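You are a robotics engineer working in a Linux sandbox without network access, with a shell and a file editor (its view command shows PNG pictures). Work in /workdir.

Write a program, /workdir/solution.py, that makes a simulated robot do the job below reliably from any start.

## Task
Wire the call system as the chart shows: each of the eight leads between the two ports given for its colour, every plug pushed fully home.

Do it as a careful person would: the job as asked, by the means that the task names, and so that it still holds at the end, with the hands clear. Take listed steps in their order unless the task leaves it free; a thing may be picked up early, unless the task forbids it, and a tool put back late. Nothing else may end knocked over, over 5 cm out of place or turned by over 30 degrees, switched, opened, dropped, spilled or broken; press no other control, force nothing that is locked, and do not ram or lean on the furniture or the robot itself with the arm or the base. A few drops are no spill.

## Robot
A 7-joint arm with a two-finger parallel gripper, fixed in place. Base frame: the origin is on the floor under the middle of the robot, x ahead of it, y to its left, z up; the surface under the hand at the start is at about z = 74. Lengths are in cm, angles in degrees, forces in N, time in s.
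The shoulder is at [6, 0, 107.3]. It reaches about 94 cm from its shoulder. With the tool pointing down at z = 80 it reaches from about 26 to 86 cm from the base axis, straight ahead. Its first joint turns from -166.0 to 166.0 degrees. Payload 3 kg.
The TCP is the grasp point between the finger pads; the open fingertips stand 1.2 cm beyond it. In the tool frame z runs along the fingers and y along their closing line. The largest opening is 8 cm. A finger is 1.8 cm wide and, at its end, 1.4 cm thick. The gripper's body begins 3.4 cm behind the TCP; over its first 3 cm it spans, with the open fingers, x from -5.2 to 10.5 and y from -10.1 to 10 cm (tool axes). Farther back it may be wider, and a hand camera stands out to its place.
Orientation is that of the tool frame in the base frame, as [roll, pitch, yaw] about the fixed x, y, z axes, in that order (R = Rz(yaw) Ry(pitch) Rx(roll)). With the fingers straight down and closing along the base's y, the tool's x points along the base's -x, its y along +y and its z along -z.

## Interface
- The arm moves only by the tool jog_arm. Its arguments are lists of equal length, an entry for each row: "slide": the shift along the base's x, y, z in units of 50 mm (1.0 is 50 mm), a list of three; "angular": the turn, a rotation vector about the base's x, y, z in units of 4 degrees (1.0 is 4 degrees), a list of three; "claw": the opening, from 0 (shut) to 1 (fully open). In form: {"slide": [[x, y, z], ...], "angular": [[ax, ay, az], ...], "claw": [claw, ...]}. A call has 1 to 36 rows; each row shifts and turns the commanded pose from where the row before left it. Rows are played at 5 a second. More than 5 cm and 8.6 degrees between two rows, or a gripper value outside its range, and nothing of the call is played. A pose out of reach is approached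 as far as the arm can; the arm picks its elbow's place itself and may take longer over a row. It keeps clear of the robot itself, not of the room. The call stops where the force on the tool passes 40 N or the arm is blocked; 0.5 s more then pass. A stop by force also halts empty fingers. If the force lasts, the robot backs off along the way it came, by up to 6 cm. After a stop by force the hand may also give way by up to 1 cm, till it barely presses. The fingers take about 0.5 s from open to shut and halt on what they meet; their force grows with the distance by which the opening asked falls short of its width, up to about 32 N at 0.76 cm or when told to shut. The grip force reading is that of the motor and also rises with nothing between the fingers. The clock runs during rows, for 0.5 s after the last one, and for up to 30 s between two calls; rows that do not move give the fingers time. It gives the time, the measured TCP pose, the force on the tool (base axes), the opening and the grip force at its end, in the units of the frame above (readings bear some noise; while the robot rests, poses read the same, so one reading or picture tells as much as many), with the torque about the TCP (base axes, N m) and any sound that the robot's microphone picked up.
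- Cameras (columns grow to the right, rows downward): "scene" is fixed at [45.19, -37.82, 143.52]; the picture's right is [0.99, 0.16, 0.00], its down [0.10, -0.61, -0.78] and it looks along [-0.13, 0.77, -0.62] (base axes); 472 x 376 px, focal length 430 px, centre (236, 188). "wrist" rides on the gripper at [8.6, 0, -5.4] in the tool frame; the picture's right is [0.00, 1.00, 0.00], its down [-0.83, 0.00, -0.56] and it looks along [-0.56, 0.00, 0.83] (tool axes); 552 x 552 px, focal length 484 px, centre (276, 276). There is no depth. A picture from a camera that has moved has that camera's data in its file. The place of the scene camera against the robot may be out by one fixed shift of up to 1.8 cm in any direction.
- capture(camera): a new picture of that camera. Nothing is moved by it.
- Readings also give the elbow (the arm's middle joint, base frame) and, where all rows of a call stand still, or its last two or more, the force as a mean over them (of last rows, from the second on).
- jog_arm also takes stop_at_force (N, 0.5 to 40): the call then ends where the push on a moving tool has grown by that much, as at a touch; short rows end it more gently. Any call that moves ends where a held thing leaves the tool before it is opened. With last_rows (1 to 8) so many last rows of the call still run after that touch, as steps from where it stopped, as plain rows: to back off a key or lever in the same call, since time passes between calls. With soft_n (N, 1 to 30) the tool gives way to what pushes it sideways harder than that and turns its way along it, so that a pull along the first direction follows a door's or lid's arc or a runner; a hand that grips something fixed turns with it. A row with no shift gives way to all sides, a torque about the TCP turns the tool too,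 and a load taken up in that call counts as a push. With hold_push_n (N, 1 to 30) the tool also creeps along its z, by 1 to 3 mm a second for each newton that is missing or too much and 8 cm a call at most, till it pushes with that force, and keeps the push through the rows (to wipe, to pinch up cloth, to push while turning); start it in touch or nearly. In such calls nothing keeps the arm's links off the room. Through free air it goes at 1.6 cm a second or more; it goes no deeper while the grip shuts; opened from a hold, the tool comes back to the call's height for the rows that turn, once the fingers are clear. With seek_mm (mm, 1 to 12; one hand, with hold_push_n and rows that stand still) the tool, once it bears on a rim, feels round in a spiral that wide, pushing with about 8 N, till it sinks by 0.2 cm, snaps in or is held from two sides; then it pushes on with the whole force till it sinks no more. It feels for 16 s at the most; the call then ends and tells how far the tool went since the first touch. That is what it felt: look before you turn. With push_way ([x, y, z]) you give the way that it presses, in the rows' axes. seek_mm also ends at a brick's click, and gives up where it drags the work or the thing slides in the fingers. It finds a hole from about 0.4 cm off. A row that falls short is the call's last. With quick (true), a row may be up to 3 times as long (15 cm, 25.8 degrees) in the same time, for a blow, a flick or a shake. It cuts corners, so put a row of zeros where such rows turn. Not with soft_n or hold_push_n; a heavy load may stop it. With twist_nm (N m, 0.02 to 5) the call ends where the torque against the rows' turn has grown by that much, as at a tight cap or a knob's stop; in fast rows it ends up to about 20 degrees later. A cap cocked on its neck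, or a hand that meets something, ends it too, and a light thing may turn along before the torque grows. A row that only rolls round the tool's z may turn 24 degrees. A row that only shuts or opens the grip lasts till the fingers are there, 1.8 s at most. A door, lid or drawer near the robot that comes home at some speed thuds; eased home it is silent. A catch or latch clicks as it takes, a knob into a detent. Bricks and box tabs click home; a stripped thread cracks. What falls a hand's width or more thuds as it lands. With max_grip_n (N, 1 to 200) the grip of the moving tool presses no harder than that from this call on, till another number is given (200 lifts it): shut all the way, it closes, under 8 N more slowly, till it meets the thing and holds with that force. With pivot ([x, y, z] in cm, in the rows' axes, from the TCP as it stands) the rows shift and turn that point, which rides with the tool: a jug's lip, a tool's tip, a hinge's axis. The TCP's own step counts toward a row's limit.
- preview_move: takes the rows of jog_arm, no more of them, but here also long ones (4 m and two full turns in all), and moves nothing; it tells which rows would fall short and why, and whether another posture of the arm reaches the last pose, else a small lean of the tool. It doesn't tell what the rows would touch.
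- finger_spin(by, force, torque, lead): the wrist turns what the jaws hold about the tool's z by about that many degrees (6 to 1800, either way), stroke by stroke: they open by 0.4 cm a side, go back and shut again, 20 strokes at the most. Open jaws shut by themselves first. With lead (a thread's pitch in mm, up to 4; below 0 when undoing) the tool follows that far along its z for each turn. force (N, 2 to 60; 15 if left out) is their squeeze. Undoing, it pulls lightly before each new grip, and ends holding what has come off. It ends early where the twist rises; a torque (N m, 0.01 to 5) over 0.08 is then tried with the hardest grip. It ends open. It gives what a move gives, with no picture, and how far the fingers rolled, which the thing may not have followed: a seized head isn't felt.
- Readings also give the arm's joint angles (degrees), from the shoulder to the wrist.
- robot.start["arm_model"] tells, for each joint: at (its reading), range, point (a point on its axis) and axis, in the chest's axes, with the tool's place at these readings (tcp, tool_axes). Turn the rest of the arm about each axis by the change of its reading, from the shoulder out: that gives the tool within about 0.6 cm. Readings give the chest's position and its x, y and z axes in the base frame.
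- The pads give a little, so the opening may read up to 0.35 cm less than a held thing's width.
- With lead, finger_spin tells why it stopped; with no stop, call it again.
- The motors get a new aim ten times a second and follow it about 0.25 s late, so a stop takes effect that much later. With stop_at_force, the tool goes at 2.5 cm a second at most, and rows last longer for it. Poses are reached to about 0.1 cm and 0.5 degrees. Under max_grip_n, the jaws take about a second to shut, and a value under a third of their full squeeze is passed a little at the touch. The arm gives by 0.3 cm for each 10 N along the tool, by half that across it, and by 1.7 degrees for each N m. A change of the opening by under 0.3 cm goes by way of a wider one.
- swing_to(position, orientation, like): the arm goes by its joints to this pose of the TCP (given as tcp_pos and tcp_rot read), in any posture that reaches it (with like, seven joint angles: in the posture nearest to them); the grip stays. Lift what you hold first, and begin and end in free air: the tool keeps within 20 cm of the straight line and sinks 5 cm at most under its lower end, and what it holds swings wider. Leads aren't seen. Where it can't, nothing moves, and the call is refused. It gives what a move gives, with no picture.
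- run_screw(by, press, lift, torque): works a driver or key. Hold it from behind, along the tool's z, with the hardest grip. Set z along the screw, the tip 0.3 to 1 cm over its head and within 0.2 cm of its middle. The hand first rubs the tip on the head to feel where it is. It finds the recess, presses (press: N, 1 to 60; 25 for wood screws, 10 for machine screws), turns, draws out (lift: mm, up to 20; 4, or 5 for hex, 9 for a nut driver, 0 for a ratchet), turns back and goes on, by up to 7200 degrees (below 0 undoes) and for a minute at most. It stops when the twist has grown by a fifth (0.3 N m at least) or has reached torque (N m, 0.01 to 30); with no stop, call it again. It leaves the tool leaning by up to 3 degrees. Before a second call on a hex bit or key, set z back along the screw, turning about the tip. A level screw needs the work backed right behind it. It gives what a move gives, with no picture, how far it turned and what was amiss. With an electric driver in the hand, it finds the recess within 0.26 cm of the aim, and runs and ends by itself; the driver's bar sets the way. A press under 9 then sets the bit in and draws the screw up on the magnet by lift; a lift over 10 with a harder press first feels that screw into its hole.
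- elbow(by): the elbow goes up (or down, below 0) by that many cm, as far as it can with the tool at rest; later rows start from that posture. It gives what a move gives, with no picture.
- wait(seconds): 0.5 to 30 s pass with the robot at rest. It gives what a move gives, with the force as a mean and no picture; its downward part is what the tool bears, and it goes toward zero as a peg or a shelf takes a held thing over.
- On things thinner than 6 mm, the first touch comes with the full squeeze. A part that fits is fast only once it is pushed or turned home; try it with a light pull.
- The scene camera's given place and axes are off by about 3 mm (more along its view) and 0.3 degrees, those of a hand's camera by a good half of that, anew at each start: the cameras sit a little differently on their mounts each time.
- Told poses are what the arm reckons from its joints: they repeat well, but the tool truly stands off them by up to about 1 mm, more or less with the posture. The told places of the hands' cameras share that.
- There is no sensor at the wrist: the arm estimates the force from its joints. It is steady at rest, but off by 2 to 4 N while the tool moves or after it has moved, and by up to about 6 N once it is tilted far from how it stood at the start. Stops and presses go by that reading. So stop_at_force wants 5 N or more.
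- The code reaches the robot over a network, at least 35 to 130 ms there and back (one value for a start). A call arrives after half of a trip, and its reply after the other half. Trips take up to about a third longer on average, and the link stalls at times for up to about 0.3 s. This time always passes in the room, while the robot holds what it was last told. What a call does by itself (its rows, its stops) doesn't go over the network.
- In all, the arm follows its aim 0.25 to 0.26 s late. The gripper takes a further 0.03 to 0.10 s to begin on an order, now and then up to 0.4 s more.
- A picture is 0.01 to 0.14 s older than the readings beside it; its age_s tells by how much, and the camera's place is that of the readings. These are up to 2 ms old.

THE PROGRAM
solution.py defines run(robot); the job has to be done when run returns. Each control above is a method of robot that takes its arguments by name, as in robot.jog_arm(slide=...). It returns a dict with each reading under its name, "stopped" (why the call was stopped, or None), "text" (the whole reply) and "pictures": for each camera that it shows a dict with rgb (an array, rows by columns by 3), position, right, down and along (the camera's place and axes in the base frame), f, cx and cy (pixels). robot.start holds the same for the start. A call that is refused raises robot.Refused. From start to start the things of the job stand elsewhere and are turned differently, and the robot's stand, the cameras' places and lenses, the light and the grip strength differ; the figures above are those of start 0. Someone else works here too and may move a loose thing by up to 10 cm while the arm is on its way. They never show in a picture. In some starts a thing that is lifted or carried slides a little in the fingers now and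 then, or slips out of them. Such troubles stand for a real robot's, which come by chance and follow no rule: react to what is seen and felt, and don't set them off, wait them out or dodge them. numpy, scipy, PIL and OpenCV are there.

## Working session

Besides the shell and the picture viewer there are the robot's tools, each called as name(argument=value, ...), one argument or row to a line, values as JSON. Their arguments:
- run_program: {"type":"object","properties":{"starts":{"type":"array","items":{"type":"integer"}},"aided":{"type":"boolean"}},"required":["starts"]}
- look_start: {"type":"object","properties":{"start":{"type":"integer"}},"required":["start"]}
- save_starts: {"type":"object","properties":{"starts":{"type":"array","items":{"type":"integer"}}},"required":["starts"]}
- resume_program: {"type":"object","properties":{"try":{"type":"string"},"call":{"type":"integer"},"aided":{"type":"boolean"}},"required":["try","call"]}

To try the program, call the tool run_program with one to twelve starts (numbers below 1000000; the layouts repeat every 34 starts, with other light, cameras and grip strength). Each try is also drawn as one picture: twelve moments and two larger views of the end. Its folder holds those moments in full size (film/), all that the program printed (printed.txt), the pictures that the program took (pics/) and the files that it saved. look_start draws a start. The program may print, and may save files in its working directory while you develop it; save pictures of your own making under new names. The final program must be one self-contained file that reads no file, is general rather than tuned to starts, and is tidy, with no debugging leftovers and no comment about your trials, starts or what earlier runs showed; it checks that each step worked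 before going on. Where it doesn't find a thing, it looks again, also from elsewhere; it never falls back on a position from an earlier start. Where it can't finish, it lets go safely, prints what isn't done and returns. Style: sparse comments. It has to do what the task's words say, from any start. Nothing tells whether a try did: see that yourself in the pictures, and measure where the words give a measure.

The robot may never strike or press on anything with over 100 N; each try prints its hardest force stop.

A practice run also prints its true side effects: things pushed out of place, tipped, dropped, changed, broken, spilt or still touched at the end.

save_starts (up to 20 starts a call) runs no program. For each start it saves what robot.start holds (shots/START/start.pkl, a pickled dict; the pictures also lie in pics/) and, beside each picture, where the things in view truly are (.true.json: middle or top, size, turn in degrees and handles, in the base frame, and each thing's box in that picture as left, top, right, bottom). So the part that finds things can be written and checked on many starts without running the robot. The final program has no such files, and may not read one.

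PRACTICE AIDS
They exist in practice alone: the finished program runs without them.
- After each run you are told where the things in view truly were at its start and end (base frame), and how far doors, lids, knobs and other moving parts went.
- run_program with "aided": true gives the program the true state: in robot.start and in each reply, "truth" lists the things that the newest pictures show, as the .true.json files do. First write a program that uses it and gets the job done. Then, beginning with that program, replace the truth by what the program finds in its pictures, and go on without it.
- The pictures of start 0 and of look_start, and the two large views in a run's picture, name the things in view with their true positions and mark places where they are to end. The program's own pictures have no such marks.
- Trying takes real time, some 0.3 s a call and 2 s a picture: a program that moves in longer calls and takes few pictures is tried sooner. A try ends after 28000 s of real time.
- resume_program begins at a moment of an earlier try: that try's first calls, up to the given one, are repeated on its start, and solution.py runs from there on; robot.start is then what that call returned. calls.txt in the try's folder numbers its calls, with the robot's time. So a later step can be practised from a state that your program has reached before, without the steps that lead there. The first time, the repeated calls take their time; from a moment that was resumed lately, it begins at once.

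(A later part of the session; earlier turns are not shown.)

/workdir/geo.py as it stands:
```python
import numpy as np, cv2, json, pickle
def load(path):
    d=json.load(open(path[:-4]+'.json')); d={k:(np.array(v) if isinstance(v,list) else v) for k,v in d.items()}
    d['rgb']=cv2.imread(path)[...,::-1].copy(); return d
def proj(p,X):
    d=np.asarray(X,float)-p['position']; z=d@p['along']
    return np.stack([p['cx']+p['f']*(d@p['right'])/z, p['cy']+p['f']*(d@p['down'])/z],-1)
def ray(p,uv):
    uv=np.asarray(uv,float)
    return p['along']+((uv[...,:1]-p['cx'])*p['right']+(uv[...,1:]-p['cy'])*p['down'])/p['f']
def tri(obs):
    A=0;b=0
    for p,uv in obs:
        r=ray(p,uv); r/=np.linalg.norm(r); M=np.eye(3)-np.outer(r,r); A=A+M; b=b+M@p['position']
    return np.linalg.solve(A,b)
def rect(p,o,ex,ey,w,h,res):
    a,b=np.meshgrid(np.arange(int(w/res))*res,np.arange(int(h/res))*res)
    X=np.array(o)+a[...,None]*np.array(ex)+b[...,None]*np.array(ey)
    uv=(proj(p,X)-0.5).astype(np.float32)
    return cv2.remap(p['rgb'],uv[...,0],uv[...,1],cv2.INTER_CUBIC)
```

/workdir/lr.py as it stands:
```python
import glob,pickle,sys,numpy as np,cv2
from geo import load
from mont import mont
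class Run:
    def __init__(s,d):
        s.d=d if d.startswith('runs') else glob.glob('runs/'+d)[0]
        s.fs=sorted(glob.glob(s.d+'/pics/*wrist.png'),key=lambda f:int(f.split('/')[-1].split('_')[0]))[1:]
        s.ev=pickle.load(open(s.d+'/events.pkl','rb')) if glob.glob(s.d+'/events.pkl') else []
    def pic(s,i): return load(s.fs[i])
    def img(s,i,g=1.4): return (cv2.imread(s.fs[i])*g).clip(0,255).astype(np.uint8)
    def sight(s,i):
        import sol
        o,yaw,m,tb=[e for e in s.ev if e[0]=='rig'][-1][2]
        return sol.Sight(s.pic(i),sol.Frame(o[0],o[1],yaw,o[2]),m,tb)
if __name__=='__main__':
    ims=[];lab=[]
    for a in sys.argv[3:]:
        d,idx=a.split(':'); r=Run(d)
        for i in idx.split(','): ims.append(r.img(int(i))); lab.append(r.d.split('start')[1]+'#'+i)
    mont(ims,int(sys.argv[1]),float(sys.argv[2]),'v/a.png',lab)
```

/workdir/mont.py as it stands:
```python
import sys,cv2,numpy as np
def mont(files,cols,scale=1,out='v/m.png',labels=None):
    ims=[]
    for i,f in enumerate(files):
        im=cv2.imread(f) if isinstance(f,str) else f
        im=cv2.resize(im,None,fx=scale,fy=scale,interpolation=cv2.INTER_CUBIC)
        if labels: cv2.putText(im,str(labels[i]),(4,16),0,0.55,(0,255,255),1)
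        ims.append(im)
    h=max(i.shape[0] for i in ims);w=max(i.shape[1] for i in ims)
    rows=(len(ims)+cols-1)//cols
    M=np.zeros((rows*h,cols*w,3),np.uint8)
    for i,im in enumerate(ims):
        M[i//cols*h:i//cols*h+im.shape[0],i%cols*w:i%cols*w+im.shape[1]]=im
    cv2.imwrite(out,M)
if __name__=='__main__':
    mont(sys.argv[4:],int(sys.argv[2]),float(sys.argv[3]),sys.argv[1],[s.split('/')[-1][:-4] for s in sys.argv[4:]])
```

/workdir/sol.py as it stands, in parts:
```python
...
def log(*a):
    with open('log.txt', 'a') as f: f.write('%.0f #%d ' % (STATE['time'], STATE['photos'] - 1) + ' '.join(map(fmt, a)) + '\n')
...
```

run_program(
  starts=[19,24,1,28,29,30,31,32,33,6,14,27],
)

```text
start 19: the program ran to its end; ended at 1231 s after 597 calls; force stops 2, the hardest at 40 N; side effects: none; picture: runs/033_start19/film.png
truly, at the start (base frame, cm): white lead middle [47.2, 45.3, 74.3]; white plug middle [59.1, 47.1, 74.6], turned -92.0 degrees; white plug middle [59.0, 42.7, 74.6], turned -92.0 degrees; pink lead middle [44.8, 38.5, 74.3]; pink plug middle [57.1, 38.5, 74.6], turned -100.0 degrees; pink plug middle [56.3, 34.2, 74.6], turned -101.0 degrees; purple lead middle [47.0, 31.0, 74.3]; purple plug middle [59.0, 29.2, 74.6], turned -112.0 degrees; purple plug middle [57.3, 25.1, 74.6], turned -112.0 degrees; green lead middle [45.3, 10.0, 74.4]; green plug middle [54.2, 18.3, 74.6], turned -56.0 degrees; green plug middle [56.7, 14.6, 74.6], turned -62.0 degrees; red lead middle [44.6, 2.1, 74.4]; red plug middle [55.3, 5.9, 74.6], turned -87.0 degrees; red plug middle [57.2, 2.0, 74.6], turned -79.0 degrees; blue lead middle [41.0, -5.7, 74.3]
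truly, at the end (base frame, cm): white lead middle [51.2, 23.1, 75.8]; white plug middle [62.6, 29.1, 77.5], turned -90.0 degrees; white plug middle [62.6, 16.3, 77.5], turned -90.0 degrees; pink lead middle [51.3, 43.8, 75.7]; pink plug middle [62.9, 50.5, 77.5], turned -90.0 degrees; pink plug middle [62.9, 37.5, 77.5], turned -90.0 degrees; purple lead middle [52.9, 33.2, 75.8]; purple plug middle [62.6, 46.0, 77.5], turned -90.0 degrees; purple plug middle [62.6, 20.6, 77.5], turned -90.0 degrees; green lead middle [52.3, 22.6, 75.7]; green plug middle [62.9, 33.3, 77.5], turned -90.0 degrees; green plug middle [62.9, 12.0, 77.5], turned -90.0 degrees; red lead middle [52.8, -9.1, 75.9]; red plug middle [62.7, -20.9, 77.5], turned -91.0 degrees; blue lead middle [51.4, 2.2, 75.6]; blue plug middle [62.8, -5.1, 77.5], turned -90.0 degrees
All eight leads are plugged in.

start 24: the program ran to its end; ended at 959 s after 452 calls; force stops 0; side effects: none; picture: runs/033_start24/film.png
truly, at the start (base frame, cm): white lead middle [42.0, 42.3, 74.3]; white plug middle [52.9, 48.0, 74.6], turned -69.0 degrees; white plug middle [53.6, 43.9, 74.6], turned -73.0 degrees; pink lead middle [39.0, 36.8, 74.3]; pink plug middle [50.5, 38.5, 74.6], turned -94.0 degrees; pink plug middle [51.5, 34.7, 74.6], turned -90.0 degrees; purple lead middle [39.6, 27.0, 74.3]; purple plug middle [51.5, 28.5, 74.6], turned -93.0 degrees; purple plug middle [51.3, 24.1, 74.6], turned -93.0 degrees; green lead middle [37.3, 12.4, 74.4]; green plug middle [47.6, 18.5, 74.6], turned -73.0 degrees; green plug middle [49.6, 14.4, 74.6], turned -72.0 degrees; red lead middle [37.0, 10.4, 74.4]; red plug middle [49.0, 9.0, 74.6], turned -111.0 degrees; red plug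 middle [47.6, 4.8, 74.6], turned -104.0 degrees; blue lead middle [32.6, -4.6, 74.3]
truly, at the end (base frame, cm): white lead middle [46.7, 24.9, 75.6]; white plug middle [57.6, 29.1, 77.5], turned -90.0 degrees; white plug middle [57.6, 16.3, 77.5], turned -90.0 degrees; pink lead middle [48.9, 39.2, 76.1]; pink plug middle [57.8, 50.5, 77.5], turned -89.0 degrees; pink plug middle [57.8, 37.5, 77.5], turned -90.0 degrees; purple lead middle [47.9, 33.2, 76.0]; purple plug middle [57.6, 46.0, 77.5], turned -90.0 degrees; purple plug middle [57.6, 20.7, 77.5], turned -90.0 degrees; green lead middle [51.8, 16.8, 76.2]; green plug middle [57.9, 33.2, 77.5], turned -88.0 degrees; green plug middle [57.9, 12.0, 77.5], turned -90.0 degrees; red lead middle [51.5, -3.5, 76.6]; red plug middle [57.6, 3.5, 77.6], turned -91.0 degrees; red plug middle [57.6, -20.6, 77.5], turned -101.0 degrees; blue lead middle [46.2, 1.1, 75.9]
All eight leads are plugged in.

start 1: the program ran to its end; ended at 1323 s after 658 calls; force stops 0; side effects: none; picture: runs/033_start1/film.png
truly, at the start (base frame, cm): white lead middle [42.4, 50.7, 74.3]; white plug middle [54.0, 47.4, 74.6], turned -116.0 degrees; white plug middle [52.0, 43.5, 74.6], turned -116.0 degrees; pink lead middle [37.5, 28.3, 74.5]; pink plug middle [46.1, 36.8, 74.6], turned -48.0 degrees; pink plug middle [48.4, 33.9, 74.6], turned -56.0 degrees; purple lead middle [34.7, 31.8, 74.4]; purple plug middle [46.1, 27.8, 74.6], turned -116.0 degrees; purple plug middle [44.1, 24.8, 74.7], turned -117.0 degrees; green lead middle [42.1, 20.6, 74.4]; green plug middle [54.1, 18.3, 74.6], turned -107.0 degrees; green plug middle [52.6, 14.3, 74.6], turned -112.0 degrees; red lead middle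 [37.2, 8.4, 74.3]; red plug middle [49.1, 10.0, 74.6], turned -93.0 degrees; red plug middle [48.8, 5.6, 74.6], turned -93.0 degrees; blue lead middle [35.8, 0.4, 74.3]
truly, at the end (base frame, cm): white lead middle [46.4, 22.5, 75.5]; white plug middle [57.6, 29.1, 77.5], turned -90.0 degrees; pink lead middle [48.3, 38.9, 75.9]; pink plug middle [57.9, 50.4, 77.5], turned -89.0 degrees; pink plug middle [57.9, 37.5, 77.5], turned -89.0 degrees; purple lead middle [48.3, 33.9, 75.6]; purple plug middle [57.6, 46.0, 77.5], turned -90.0 degrees; purple plug middle [57.7, 20.6, 77.5], turned -90.0 degrees; green lead middle [49.1, 24.4, 75.6]; green plug middle [57.9, 33.3, 77.5], turned -90.0 degrees; green plug middle [57.9, 12.1, 77.5], turned -92.0 degrees; red lead middle [47.8, -8.0, 75.9]; red plug middle [57.7, 3.4, 77.5], turned -90.0 degrees; blue lead middle [47.2, -1.1, 75.7]; blue plug middle [57.9, 7.7, 77.5], turned -90.0 degrees; blue plug middle [57.8, -5.1, 77.5], turned -90.0 degrees
All eight leads are plugged in.

start 28: the program ran to its end; ended at 863 s after 410 calls; force stops 0; side effects: none; picture: runs/033_start28/film.png
truly, at the start (base frame, cm): white lead middle [2.7, 55.7, 74.3]; white plug middle [7.0, 66.9, 74.6], turned -32.0 degrees; white plug middle [10.8, 64.6, 74.6], turned -32.0 degrees; pink lead middle [11.7, 55.7, 74.3]; pink plug middle [18.4, 66.0, 74.6], turned -44.0 degrees; pink plug middle [21.6, 62.9, 74.6], turned -44.0 degrees; purple lead middle [13.0, 41.5, 74.3]; purple plug middle [19.7, 51.5, 74.6], turned -45.0 degrees; purple plug middle [22.8, 48.4, 74.6], turned -45.0 degrees; green lead middle [22.6, 42.8, 74.3]; green plug middle [31.6, 51.4, 74.6], turned -63.0 degrees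; green plug middle [33.5, 47.5, 74.6], turned -63.0 degrees; red lead middle [32.4, 33.9, 74.3]; red plug middle [43.1, 39.3, 74.6], turned -74.0 degrees; red plug middle [44.3, 35.1, 74.6], turned -74.0 degrees; blue lead middle [33.9, 17.6, 74.3]
truly, at the end (base frame, cm): white lead middle [23.5, 49.3, 75.8]; white plug middle [27.2, 61.3, 77.5], turned -44.0 degrees; pink lead middle [8.9, 63.6, 75.7]; pink plug middle [12.3, 76.6, 77.5], turned -45.0 degrees; pink plug middle [21.5, 67.5, 77.5], turned -45.0 degrees; purple lead middle [17.4, 57.4, 75.9]; purple plug middle [15.3, 73.3, 77.5], turned -45.0 degrees; purple plug middle [33.3, 55.3, 77.5], turned -45.0 degrees; green lead middle [24.6, 49.2, 75.8]; green plug middle [24.5, 64.5, 77.5], turned -45.0 degrees; green plug middle [39.5, 49.4, 77.5], turned -45.0 degrees; red lead middle [46.9, 27.5, 76.2]; red plug middle [45.4, 43.2, 77.5], turned -45.0 degrees; red plug middle [62.7, 25.9, 77.5], turned -45.0 degrees; blue lead middle [38.9, 33.5, 75.7]; blue plug middle [42.5, 46.3, 77.5], turned -45.0 degrees
All eight leads are plugged in.

start 29: the program ran to its end; ended at 998 s after 497 calls; force stops 0; side effects: none; picture: runs/033_start29/film.png
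truly, at the start (base frame, cm): white lead middle [36.0, 40.6, 74.3]; white plug middle [47.9, 41.5, 74.6], turned -96.0 degrees; white plug middle [47.5, 37.1, 74.6], turned -96.0 degrees; pink lead middle [46.7, 42.4, 74.4]; pink plug middle [59.0, 43.6, 74.6], turned -97.0 degrees; pink plug middle [58.5, 39.2, 74.6], turned -97.0 degrees; purple lead middle [47.4, 25.6, 74.4]; purple plug middle [59.3, 26.2, 74.6], turned -102.0 degrees; purple plug middle [58.4, 21.9, 74.6], turned -102.0 degrees; green lead middle [39.5, 25.8, 74.3]; green plug middle [51.5, 23.2, 74.6], turned -113.0 degrees; green plug middle [49.8, 19.1, 74.6], turned -113.0 degrees; red lead middle [47.3, 11.6, 74.3]; red plug middle [58.3, 16.6, 74.6], turned -76.0 degrees; red plug middle [59.3, 12.3, 74.6], turned -76.0 degrees; blue lead middle [43.8, 4.6, 74.3]
truly, at the end (base frame, cm): white lead middle [51.3, 27.3, 75.8]; white plug middle [62.6, 34.1, 77.5], turned -90.0 degrees; white plug middle [62.6, 21.3, 77.5], turned -90.0 degrees; pink lead middle [51.3, 49.2, 75.7]; pink plug middle [62.9, 55.5, 77.5], turned -90.0 degrees; pink plug middle [62.9, 42.5, 77.5], turned -90.0 degrees; purple lead middle [52.9, 37.8, 75.8]; purple plug middle [62.6, 51.0, 77.5], turned -90.0 degrees; purple plug middle [62.6, 25.7, 77.5], turned -90.0 degrees; green lead middle [52.1, 27.6, 75.8]; green plug middle [62.9, 38.3, 77.5], turned -90.0 degrees; green plug middle [62.9, 17.0, 77.5], turned -90.0 degrees; red lead middle [52.6, -3.8, 76.1]; red plug middle [62.7, 8.4, 77.5], turned -89.0 degrees; red plug middle [62.7, -16.0, 77.5], turned -91.0 degrees; blue lead middle [51.3, 6.0, 75.7]
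All eight leads are plugged in.

start 30: the program ran to its end; ended at 999 s after 471 calls; force stops 0; side effects: none; picture: runs/033_start30/film.png
truly, at the start (base frame, cm): white lead middle [-3.1, 54.4, 74.1]; white plug middle [4.6, 63.6, 74.6], turned -50.0 degrees; white plug middle [7.4, 60.2, 74.6], turned -50.0 degrees; pink lead middle [4.3, 50.9, 74.3]; pink plug middle [14.2, 58.3, 74.6], turned -63.0 degrees; pink plug middle [16.0, 54.3, 74.6], turned -64.0 degrees; purple lead middle [15.3, 57.5, 74.3]; purple plug middle [26.1, 62.7, 74.6], turned -75.0 degrees; purple plug middle [27.3, 58.5, 74.6], turned -75.0 degrees; green lead middle [23.1, 40.8, 74.3]; green plug middle [30.4, 50.6, 74.6], turned -47.0 degrees; green plug middle [33.4, 47.4, 74.6], turned -47.0 degrees; red lead middle [32.6, 34.8, 74.3]; red plug middle [39.7, 44.5, 74.6], turned -47.0 degrees; red plug middle [42.7, 41.3, 74.6], turned -47.0 degrees; blue lead middle [42.0, 27.8, 74.3]
truly, at the end (base frame, cm): white lead middle [27.3, 52.2, 75.8]; white plug middle [30.8, 64.9, 77.5], turned -45.0 degrees; white plug middle [39.8, 55.8, 77.5], turned -45.0 degrees; pink lead middle [13.2, 71.4, 76.1]; pink plug middle [15.8, 80.2, 77.5], turned -45.0 degrees; pink plug middle [25.0, 71.0, 77.5], turned -46.0 degrees; purple lead middle [20.9, 61.1, 75.7]; purple plug middle [18.8, 76.8, 77.5], turned -45.0 degrees; purple plug middle [36.8, 58.9, 77.5], turned -45.0 degrees; green lead middle [28.0, 52.8, 75.8]; green plug middle [28.0, 68.0, 77.5], turned -45.0 degrees; green plug middle [43.1, 53.0, 77.5], turned -45.0 degrees; red lead middle [50.5, 31.1, 76.1]; red plug middle [49.0, 46.7, 77.6], turned -44.0 degrees; red plug middle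 [66.2, 29.5, 77.5], turned -45.0 degrees; blue lead middle [41.7, 38.0, 75.7]
All eight leads are plugged in.

start 31: the program ran to its end; ended at 1163 s after 541 calls; force stops 0; side effects: none; picture: runs/033_start31/film.png
truly, at the start (base frame, cm): white lead middle [37.4, 56.8, 74.3]; white plug middle [48.8, 53.0, 74.6], turned -119.0 degrees; white plug middle [46.7, 49.1, 74.6], turned -119.0 degrees; pink lead middle [41.6, 47.7, 74.3]; pink plug middle [53.3, 44.0, 74.6], turned -118.0 degrees; pink plug middle [51.2, 40.1, 74.6], turned -118.0 degrees; purple lead middle [37.6, 26.9, 74.5]; purple plug middle [48.0, 32.8, 74.6], turned -75.0 degrees; purple plug middle [49.6, 28.4, 74.6], turned -70.0 degrees; green lead middle [44.4, 25.7, 74.3]; green plug middle [56.5, 23.8, 74.6], turned -109.0 degrees; green plug middle [55.2, 19.6, 74.6], turned -108.0 degrees; red lead middle [47.2, 10.0, 74.3]; red plug middle [58.9, 12.9, 74.6], turned -87.0 degrees; red plug middle [59.1, 8.5, 74.6], turned -87.0 degrees; blue lead middle [45.7, 0.9, 74.3]
truly, at the end (base frame, cm): white lead middle [51.5, 28.1, 75.5]; white plug middle [62.6, 34.1, 77.5], turned -90.0 degrees; white plug middle [62.6, 21.3, 77.5], turned -90.0 degrees; pink lead middle [52.2, 45.6, 75.8]; pink plug middle [62.8, 55.5, 77.5], turned -89.0 degrees; pink plug middle [62.9, 42.5, 77.5], turned -90.0 degrees; purple lead middle [53.1, 37.7, 75.8]; purple plug middle [62.6, 51.0, 77.5], turned -89.0 degrees; purple plug middle [62.6, 25.7, 77.5], turned -91.0 degrees; green lead middle [52.1, 27.6, 75.7]; green plug middle [62.9, 38.3, 77.5], turned -90.0 degrees; green plug middle [62.9, 17.0, 77.5], turned -90.0 degrees; red lead middle [52.5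, -3.2, 75.9]; red plug middle [62.7, 8.4, 77.5], turned -89.0 degrees; red plug middle [62.5, -15.8, 77.5], turned -94.0 degrees; blue lead middle [51.6, 5.6, 75.5]
All eight leads are plugged in.

start 32: the program ran to its end; ended at 1286 s after 632 calls; force stops 0; side effects: none; picture: runs/033_start32/film.png
truly, at the start (base frame, cm): white lead middle [1.3, 58.0, 74.3]; white plug middle [9.8, 66.4, 74.6], turned -56.0 degrees; white plug middle [12.3, 62.8, 74.6], turned -56.0 degrees; pink lead middle [18.6, 52.2, 74.3]; pink plug middle [22.4, 64.2, 74.6], turned -31.0 degrees; pink plug middle [26.2, 61.4, 74.6], turned -27.0 degrees; purple lead middle [18.0, 42.9, 74.4]; purple plug middle [26.9, 50.3, 74.6], turned -61.0 degrees; purple plug middle [29.1, 47.9, 74.6], turned -61.0 degrees; green lead middle [32.2, 40.6, 74.3]; green plug middle [38.7, 51.0, 74.6], turned -42.0 degrees; green plug middle [41.9, 48.0, 74.6], turned -42.0 degrees; red lead middle [34.4, 32.7, 74.3]; red plug middle [41.7, 42.3, 74.6], turned -48.0 degrees; red plug middle [44.6, 39.1, 74.6], turned -48.0 degrees; blue lead middle [47.3, 24.5, 74.3]
truly, at the end (base frame, cm): white lead middle [30.2, 49.6, 75.7]; white plug middle [34.3, 61.3, 77.4], turned -46.0 degrees; white plug middle [43.4, 52.3, 77.5], turned -46.0 degrees; pink lead middle [16.7, 63.2, 75.8]; pink plug middle [19.4, 76.7, 77.5], turned -45.0 degrees; pink plug middle [28.6, 67.5, 77.5], turned -45.0 degrees; purple lead middle [24.3, 57.6, 75.7]; purple plug middle [22.4, 73.3, 77.5], turned -45.0 degrees; purple plug middle [40.3, 55.3, 77.4], turned -45.0 degrees; green lead middle [31.6, 49.3, 75.6]; green plug middle [31.5, 64.5, 77.5], turned -45.0 degrees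; green plug middle [46.6, 49.4, 77.5], turned -45.0 degrees; red lead middle [53.1, 29.0, 76.4]; red plug middle [52.5, 43.2, 77.5], turned -45.0 degrees; red plug middle [69.7, 25.9, 77.5], turned -46.0 degrees; blue lead middle [47.3, 32.8, 75.8]
All eight leads are plugged in.

start 33: the program ran to its end; ended at 1259 s after 608 calls; force stops 0; side effects: none; picture: runs/033_start33/film.png
truly, at the start (base frame, cm): white lead middle [3.2, 54.0, 74.3]; white plug middle [6.5, 65.7, 74.6], turned -24.0 degrees; white plug middle [10.1, 63.6, 74.6], turned -23.0 degrees; pink lead middle [13.1, 60.9, 74.4]; pink plug middle [19.6, 71.1, 74.6], turned -44.0 degrees; pink plug middle [22.9, 68.3, 74.6], turned -43.0 degrees; purple lead middle [19.1, 53.5, 74.3]; purple plug middle [28.6, 60.9, 74.6], turned -63.0 degrees; purple plug middle [30.6, 57.0, 74.6], turned -63.0 degrees; green lead middle [26.6, 46.4, 74.3]; green plug middle [35.2, 55.2, 74.6], turned -55.0 degrees; green plug middle [37.7, 51.6, 74.6], turned -55.0 degrees; red lead middle [35.0, 34.1, 74.3]; red plug middle [40.8, 44.6, 74.6], turned -39.0 degrees; red plug middle [44.2, 41.9, 74.6], turned -39.0 degrees; blue lead middle [47.2, 25.3, 74.3]
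truly, at the end (base frame, cm): white lead middle [25.3, 57.6, 76.5]; white plug middle [30.8, 64.9, 77.5], turned -45.0 degrees; white plug middle [39.8, 55.8, 77.5], turned -46.0 degrees; pink lead middle [15.8, 66.8, 76.4]; pink plug middle [15.8, 80.2, 77.5], turned 136.0 degrees; pink plug middle [25.0, 71.0, 77.5], turned 135.0 degrees; purple lead middle [22.5, 60.6, 75.8]; purple plug middle [18.9, 76.8, 77.5], turned -44.0 degrees; purple plug middle [36.8, 58.9, 77.5], turned -45.0 degrees; green lead middle [26.7, 55.1, 75.8]; green plug middle [28.0, 68.0, 77.5], turned -46.0 degrees; green plug middle [43.0, 53.0, 77.5], turned -46.0 degrees; red lead middle [50.5, 30.9, 76.1]; red plug middle [49.0, 46.7, 77.5], turned -45.0 degrees; red plug middle [66.2, 29.5, 77.5], turned -46.0 degrees; blue lead middle [41.9, 37.8, 76.5]
All eight leads are plugged in.

start 6: the program ran to its end; ended at 1371 s after 673 calls; force stops 1, the hardest at 40 N; side effects: none; picture: runs/033_start6/film.png
truly, at the start (base frame, cm): white lead middle [-2.1, 53.1, 74.3]; white plug middle [3.0, 63.9, 74.6], turned -35.0 degrees; white plug middle [6.6, 61.4, 74.6], turned -36.0 degrees; pink lead middle [7.6, 57.2, 74.3]; pink plug middle [12.6, 68.7, 74.6], turned -45.0 degrees; pink plug middle [15.7, 65.6, 74.6], turned -45.0 degrees; purple lead middle [9.0, 43.1, 74.3]; purple plug middle [19.3, 49.1, 74.6], turned -70.0 degrees; purple plug middle [20.8, 45.0, 74.6], turned -70.0 degrees; green lead middle [26.6, 40.6, 74.3]; green plug middle [33.2, 50.9, 74.6], turned -43.0 degrees; green plug middle [36.5, 47.9, 74.6], turned -43.0 degrees; red lead middle [33.0, 28.8, 74.3]; red plug middle [38.6, 39.4, 74.6], turned -38.0 degrees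; red plug middle [42.0, 36.7, 74.6], turned -38.0 degrees; blue lead middle [34.3, 21.2, 74.3]
truly, at the end (base frame, cm): white lead middle [23.7, 48.9, 75.5]; white plug middle [27.2, 61.4, 77.5], turned -45.0 degrees; white plug middle [36.3, 52.3, 77.4], turned -45.0 degrees; pink lead middle [14.8, 61.5, 77.3]; pink plug middle [12.3, 76.6, 77.5], turned -44.0 degrees; pink plug middle [21.4, 67.4, 77.5], turned -45.0 degrees; purple lead middle [18.1, 56.9, 76.2]; purple plug middle [15.3, 73.2, 77.5], turned -43.0 degrees; purple plug middle [33.2, 55.3, 77.5], turned -45.0 degrees; green lead middle [24.9, 49.1, 75.5]; green plug middle [24.5, 64.5, 77.5], turned -45.0 degrees; green plug middle [39.5, 49.4, 77.5], turned -45.0 degrees; red lead middle [46.9, 27.6, 76.0]; red plug middle [45.5, 43.2, 77.5], turned -44.0 degrees; red plug middle [62.6, 25.9, 77.5], turned -46.0 degrees; blue lead middle [39.1, 33.4, 75.7]
All eight leads are plugged in.

start 14: the program ran to its end; ended at 1099 s after 567 calls; force stops 0; side effects: none; picture: runs/033_start14/film.png
truly, at the start (base frame, cm): white lead middle [10.9, 51.0, 74.2]; white plug middle [12.4, 62.9, 74.6], turned -18.0 degrees; white plug middle [16.6, 61.6, 74.6], turned -18.0 degrees; pink lead middle [14.6, 65.4, 74.6]; pink plug middle [25.2, 71.2, 74.6], turned -71.0 degrees; pink plug middle [26.7, 67.1, 74.6], turned -71.0 degrees; purple lead middle [24.1, 50.7, 74.3]; purple plug middle [31.9, 59.8, 74.6], turned -51.0 degrees; purple plug middle [34.7, 56.4, 74.6], turned -51.0 degrees; green lead middle [31.8, 43.7, 74.3]; green plug middle [39.0, 53.6, 74.6], turned -47.0 degrees; green plug middle [42.0, 50.4, 74.6], turned -47.0 degrees; red lead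 middle [38.6, 38.5, 74.3]; red plug middle [48.4, 45.6, 74.6], turned -65.0 degrees; red plug middle [50.2, 41.6, 74.6], turned -65.0 degrees; blue lead middle [49.0, 25.1, 74.3]
truly, at the end (base frame, cm): white lead middle [32.8, 54.8, 75.9]; white plug middle [37.9, 64.9, 77.5], turned -45.0 degrees; white plug middle [46.9, 55.8, 77.5], turned -46.0 degrees; pink lead middle [23.2, 65.5, 76.3]; pink plug middle [22.9, 80.2, 77.5], turned -45.0 degrees; pink plug middle [32.1, 71.0, 77.5], turned -45.0 degrees; purple lead middle [30.1, 60.6, 76.3]; purple plug middle [25.9, 76.8, 77.5], turned -44.0 degrees; purple plug middle [43.9, 58.9, 77.5], turned -45.0 degrees; green lead middle [34.1, 54.0, 75.7]; green plug middle [35.1, 68.0, 77.5], turned -45.0 degrees; green plug middle [50.1, 53.0, 77.5], turned -45.0 degrees; red lead middle [57.5, 31.0, 76.1]; red plug middle [56.1, 46.7, 77.5], turned -44.0 degrees; red plug middle [73.3, 29.5, 77.5], turned -45.0 degrees; blue lead middle [49.8, 36.9, 75.7]
All eight leads are plugged in.

start 27: the program ran to its end; ended at 1267 s after 626 calls; force stops 2, the hardest at 40 N; side effects: none; picture: runs/033_start27/film.png
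truly, at the start (base frame, cm): white lead middle [3.6, 57.8, 74.3]; white plug middle [10.1, 67.9, 74.6], turned -43.0 degrees; white plug middle [13.3, 64.9, 74.6], turned -43.0 degrees; pink lead middle [18.1, 47.6, 74.5]; pink plug middle [16.5, 59.7, 74.6], turned -4.0 degrees; pink plug middle [20.3, 59.6, 74.6], turned -7.0 degrees; purple lead middle [21.1, 48.8, 74.4]; purple plug middle [30.6, 56.3, 74.6], turned -66.0 degrees; purple plug middle [32.5, 52.1, 74.6], turned -58.0 degrees; green lead middle [28.6, 42.2, 74.3]; green plug middle [38.0, 50.1, 74.6], turned -60.0 degrees; green plug middle [40.1, 46.3, 74.6], turned -60.0 degrees; red lead middle [35.6, 27.7, 74.3]; red plug middle [43.4, 36.8, 74.6], turned -51.0 degrees; red plug middle [46.2, 33.4, 74.6], turned -51.0 degrees; blue lead middle [47.6, 26.2, 74.3]
truly, at the end (base frame, cm): white lead middle [30.8, 48.7, 75.9]; white plug middle [34.3, 61.3, 77.5], turned -45.0 degrees; pink lead middle [21.3, 62.2, 77.1]; pink plug middle [19.4, 76.6, 77.5], turned -44.0 degrees; pink plug middle [28.6, 67.5, 77.5], turned -45.0 degrees; purple lead middle [26.7, 59.6, 76.9]; purple plug middle [22.3, 73.2, 77.7], turned -45.0 degrees; purple plug middle [40.3, 55.3, 77.5], turned -46.0 degrees; green lead middle [29.8, 53.8, 76.6]; green plug middle [31.5, 64.5, 77.5], turned -45.0 degrees; red lead middle [54.0, 27.5, 76.1]; red plug middle [69.8, 25.9, 77.6], turned -45.0 degrees; blue lead middle [46.0, 33.6, 75.7]; orange lead middle [62.1, 19.0, 76.2]; orange plug middle [72.7, 23.0, 77.5], turned 135.0 degrees; yellow lead middle [60.9, 19.8, 75.7]
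All eight leads are plugged in.
```

```bash
cd /workdir && grep ' seat ' runs/033_start24/log.txt | tail -18; grep ' seat ' runs/033_start27/log.txt | tail -18; for r in runs/033_start*; do echo $r $(grep -c LOST $r/log.txt) lost $(grep -c 'PULL OUT' $r/log.txt) pull $(grep -c LIFTED $r/log.txt) lift $(grep -c ' pop ' $r/log.txt) pop $(grep -c UNSEATED $r/log.txt) uns $(grep -c SNAG $r/log.txt) snag $(grep -c thud $r/log.txt) thud $(grep -c ' take ' $r/log.txt) takes $(grep -c 'insert False' $r/log.txt) insF; done; ls runs/033_start24/pics | tail -8
```

```text
940 #116 seat sender SOUND [-0.24 -0.06 -0.00] 0.65
940 #116 seat sender VIDEO [0.13 0.00 -0.00] 0.75
942 #117 seat sound SCREEN [-0.23 0.00 -0.00] 0.64
942 #117 seat sound LINE [0.02 -0.15 -0.00] 0.63
942 #117 seat sound USB [0.12 -0.04 -0.00] 0.67
944 #118 seat computer POWER [0.11 0.04 -0.00] 0.65
944 #118 seat computer NET [0.15 -0.07 -0.00] 0.71
944 #118 seat computer SOUND [0.04 -0.02 -0.00] 0.67
944 #118 seat computer USB [0.01 0.01 -0.00] 0.69
944 #118 seat computer VIDEO [0.11 0.05 0.00] 0.77
948 #119 seat hub NET 2 [0.03 -0.01 0.00] 0.71
948 #119 seat hub POWER [0.01 -0.01 -0.00] 0.66
948 #119 seat hub NET 1 [0.11 -0.02 -0.00] 0.73
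950 #120 seat power NET [0.06 -0.02 -0.00] 0.73
950 #120 seat power OUT 2 [-0.21 -0.01 0.00] 0.65
950 #120 seat power OUT 1 [0.05 0.52 0.00] 0.61
1247 #171 seat sender SOUND [-0.31 0.02 -0.00] 0.59
1247 #171 seat sender VIDEO [0.06 0.02 -0.00] 0.69
1250 #172 seat sound SCREEN [-0.19 0.06 0.00] 0.62
1250 #172 seat sound LINE [-0.06 0.07 -0.00] 0.64
1250 #172 seat sound USB [0.19 -0.03 -0.00] 0.73
1252 #173 seat computer NET [0.09 -0.03 -0.00] 0.72
1252 #173 seat computer POWER [0.03 -0.03 -0.00] 0.68
1252 #173 seat computer SOUND [-0.11 0.04 -0.00] 0.62
1252 #173 seat computer VIDEO [0.09 0.06 0.00] 0.76
1252 #173 seat computer USB [-0.05 0.03 -0.00] 0.74
1255 #174 seat hub NET 1 [0.08 0.03 -0.00] 0.74
1255 #174 seat hub NET 2 [0.02 -0.02 0.00] 0.71
1255 #174 seat hub POWER [-0.05 -0.07 0.00] 0.64
1258 #175 seat power NET [0.04 -0.00 0.00] 0.71
1258 #175 seat power OUT 2 [-0.31 0.02 -0.00] 0.63
1258 #175 seat power OUT 1 [0.04 0.04 -0.00] 0.65
runs/033_start1 0 lost 0 pull 0 lift 0 pop 0 uns 0 snag 0 thud 24 takes 1 insF
runs/033_start14 0 lost 0 pull 0 lift 0 pop 0 uns 0 snag 0 thud 20 takes 0 insF
runs/033_start19 0 lost 0 pull 0 lift 0 pop 0 uns 0 snag 0 thud 23 takes 1 insF
runs/033_start24 0 lost 0 pull 0 lift 0 pop 0 uns 0 snag 0 thud 18 takes 0 insF
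runs/033_start27 0 lost 0 pull 0 lift 0 pop 0 uns 0 snag 0 thud 26 takes 0 insF
runs/033_start28 0 lost 0 pull 0 lift 0 pop 0 uns 0 snag 0 thud 17 takes 0 insF
runs/033_start29 0 lost 0 pull 0 lift 0 pop 0 uns 0 snag 0 thud 20 takes 0 insF
runs/033_start30 0 lost 0 pull 0 lift 0 pop 0 uns 0 snag 0 thud 19 takes 1 insF
runs/033_start31 1 lost 1 pull 1 lift 1 pop 0 uns 0 snag 0 thud 22 takes 0 insF
runs/033_start32 0 lost 1 pull 1 lift 2 pop 1 uns 0 snag 0 thud 24 takes 0 insF
runs/033_start33 0 lost 1 pull 1 lift 1 pop 0 uns 0 snag 0 thud 22 takes 0 insF
runs/033_start6 1 lost 1 pull 1 lift 1 pop 0 uns 2 snag 0 thud 25 takes 0 insF
498_wrist.json
498_wrist.png
500_wrist.json
500_wrist.png
502_wrist.json
502_wrist.png
504_wrist.json
504_wrist.png
```

View /workdir/runs/033_start24/film.png

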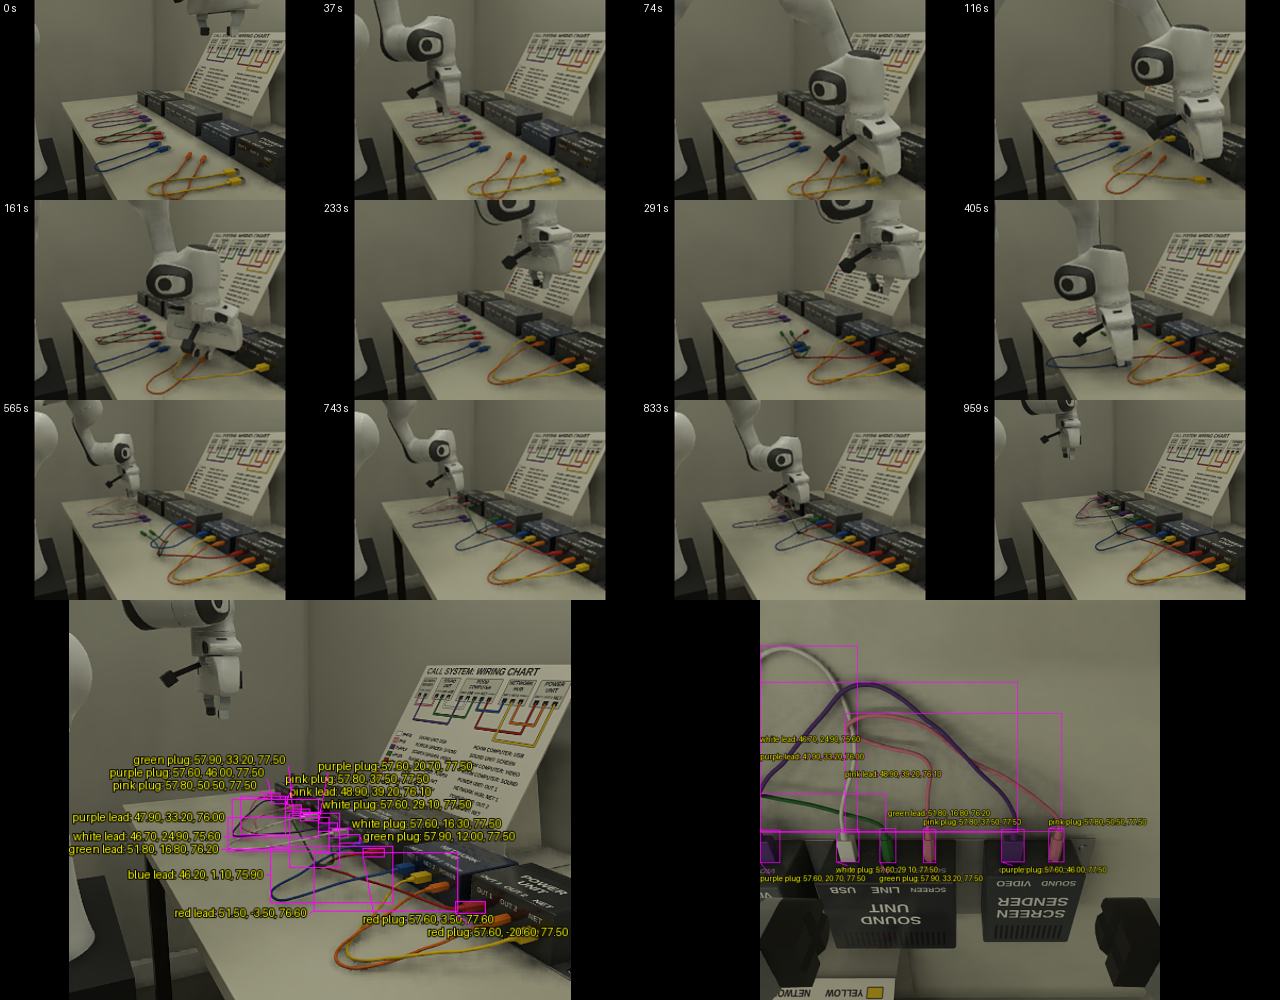

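```bash
cd /workdir && python3 lr.py 3 1.0 033_start24:118,120,121,122,123,117
```

```text
(no output)
```

View /workdir/v/a.png

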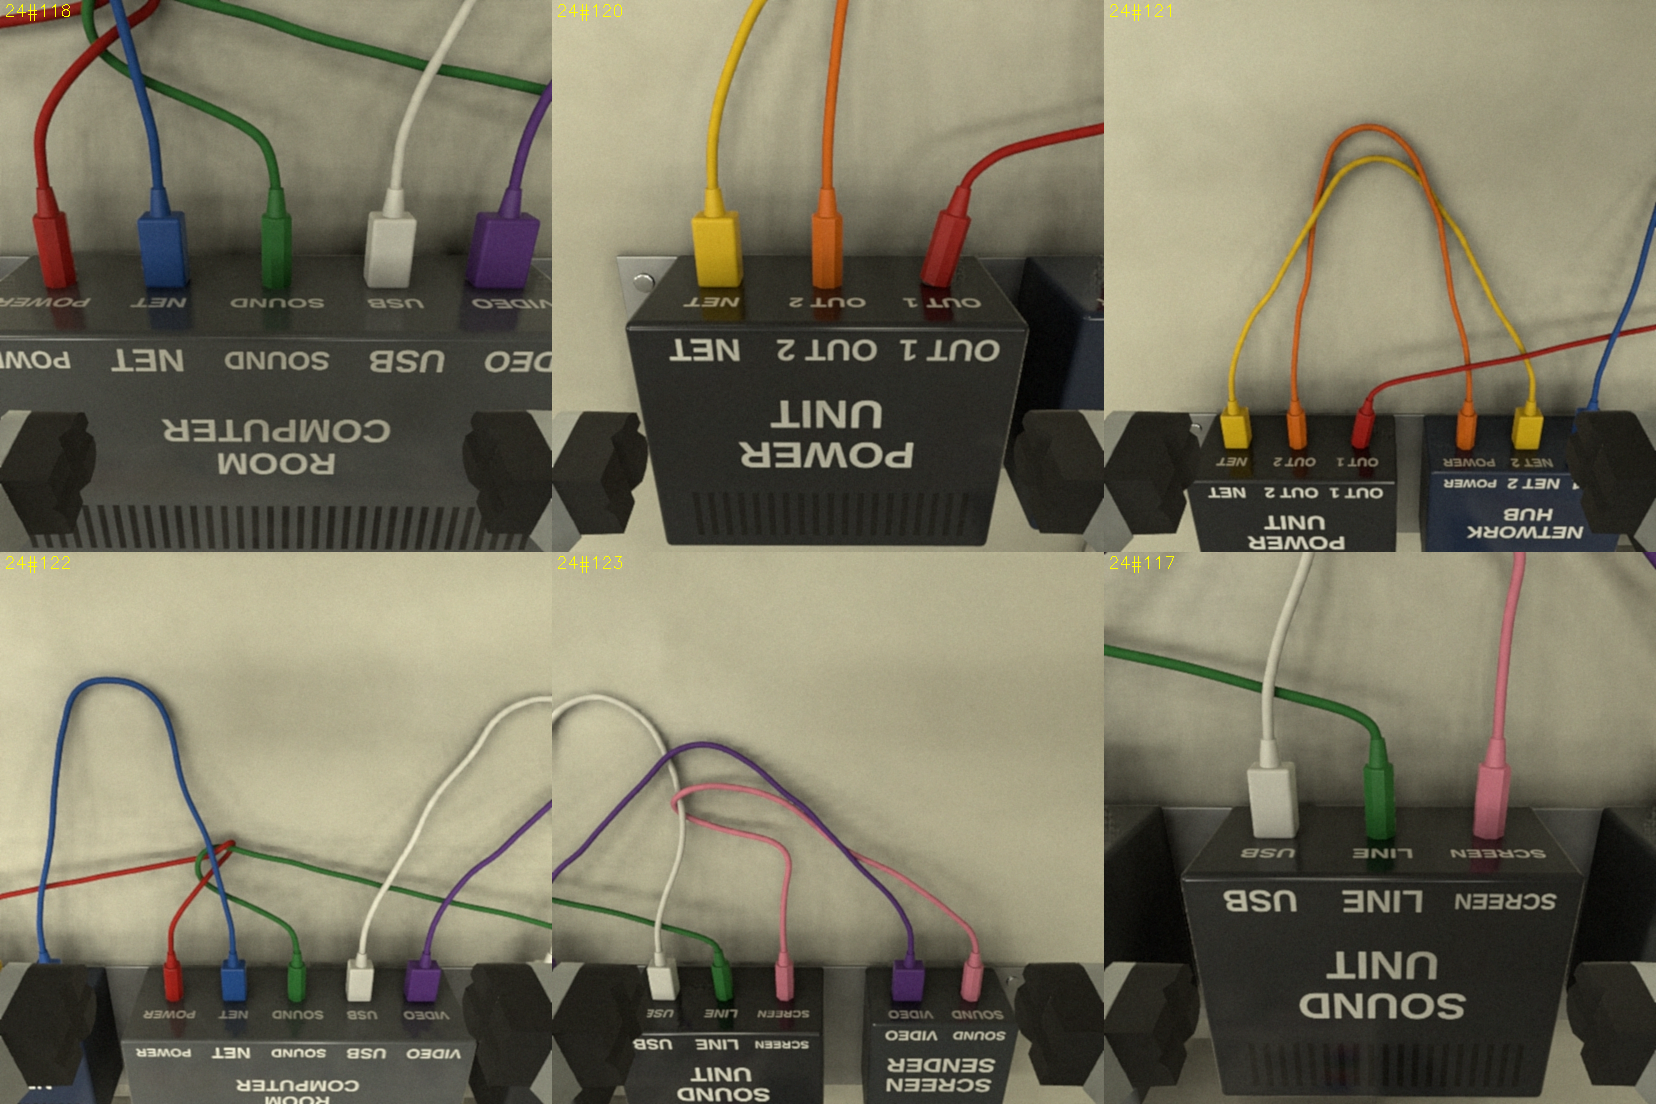

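```bash
cd /workdir && ls runs/033_start24 runs/033_start24/film; python3 - <<'E'
import glob,re
for f in sorted(glob.glob('runs/0[23][0-9]_start*/log.txt')):
    if f.split('/')[1][:3] not in ('028','030','032','033'): continue
    L=[l for l in open(f) if ' seat ' in l][-16:]
    out=[]
    for l in L:
        m=re.search(r'seat (.*) \[(.*)\] (.*)',l); x,y,z=map(float,m[2].split()); q=float(m[3])
        if abs(y)>0.15 or x<-0.33 or q<0.55: out.append((m[1],x,y,q))
    print(f.split('/')[1],out)
E
```

```text
runs/033_start24:
calls.txt
events.pkl
film
film.png
log.txt
pics
printed.txt
solution.py

runs/033_start24/film:
00_0s.png
01_37s.png
02_74s.png
03_116s.png
04_161s.png
05_233s.png
06_291s.png
07_405s.png
08_565s.png
09_743s.png
10_833s.png
11_959s.png
028_start1 [('sound USB', 0.23, 0.17, 0.74), ('computer USB', -0.07, 0.3, 0.72)]
028_start10 []
028_start11 []
028_start12 []
028_start13 []
028_start2 [('computer USB', -0.07, 0.31, 0.75)]
028_start3 []
028_start4 [('sound SCREEN', -0.35, 0.01, 0.67)]
028_start5 [('sender SOUND', -0.43, -0.03, 0.62)]
028_start7 [('sender SOUND', -0.38, -0.09, 0.61), ('sound LINE', 0.06, -0.4, 0.63), ('power OUT 1', 0.08, 0.35, 0.61)]
028_start8 [('sender SOUND', -0.42, -0.06, 0.55)]
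028_start9 [('sender SOUND', -0.34, 0.0, 0.62)]
030_start15 [('sender SOUND', -0.41, -0.03, 0.52)]
030_start16 [('sender SOUND', -0.36, 0.01, 0.63)]
030_start17 [('sender SOUND', -0.43, -0.01, 0.52), ('power OUT 1', 0.04, 0.27, 0.64)]
030_start18 [('computer POWER', -0.04, -0.29, 0.68)]
030_start19 []
030_start20 [('computer POWER', 0.06, -0.16, 0.67), ('computer NET', -0.0, -0.27, 0.71), ('power OUT 1', -0.01, 0.17, 0.68)]
030_start21 [('sender SOUND', -0.37, 0.01, 0.51)]
030_start22 [('sender SOUND', -0.34, 0.02, 0.63), ('power OUT 1', -0.17, 0.17, 0.72)]
030_start23 [('sender SOUND', -0.41, 0.01, 0.56), ('power OUT 1', -0.09, 0.19, 0.68)]
030_start24 [('computer POWER', -0.07, -0.39, 0.69)]
030_start25 [('sender SOUND', -0.36, 0.08, 0.52)]
030_start26 []
032_start24 [('sound LINE', -1.16, 0.04, 0.5), ('power OUT 2', -0.11, 0.19, 0.67), ('sound LINE', -0.42, 0.02, 0.47)]
033_start1 []
033_start14 [('sender SOUND', -0.45, -0.04, 0.52)]
033_start19 []
033_start24 [('power OUT 1', 0.05, 0.52, 0.61)]
033_start27 []
033_start28 []
033_start29 [('sender SOUND', -0.37, -0.01, 0.58)]
033_start30 [('sender SOUND', -0.39, 0.02, 0.55)]
033_start31 [('sender SOUND', -0.36, -0.06, 0.6), ('power OUT 1', -0.08, 0.19, 0.67)]
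033_start32 [('sender SOUND', -0.35, 0.12, 0.6), ('sound USB', 0.17, 0.17, 0.71)]
033_start33 [('sender SOUND', -0.39, 0.0, 0.55)]
033_start6 []
```

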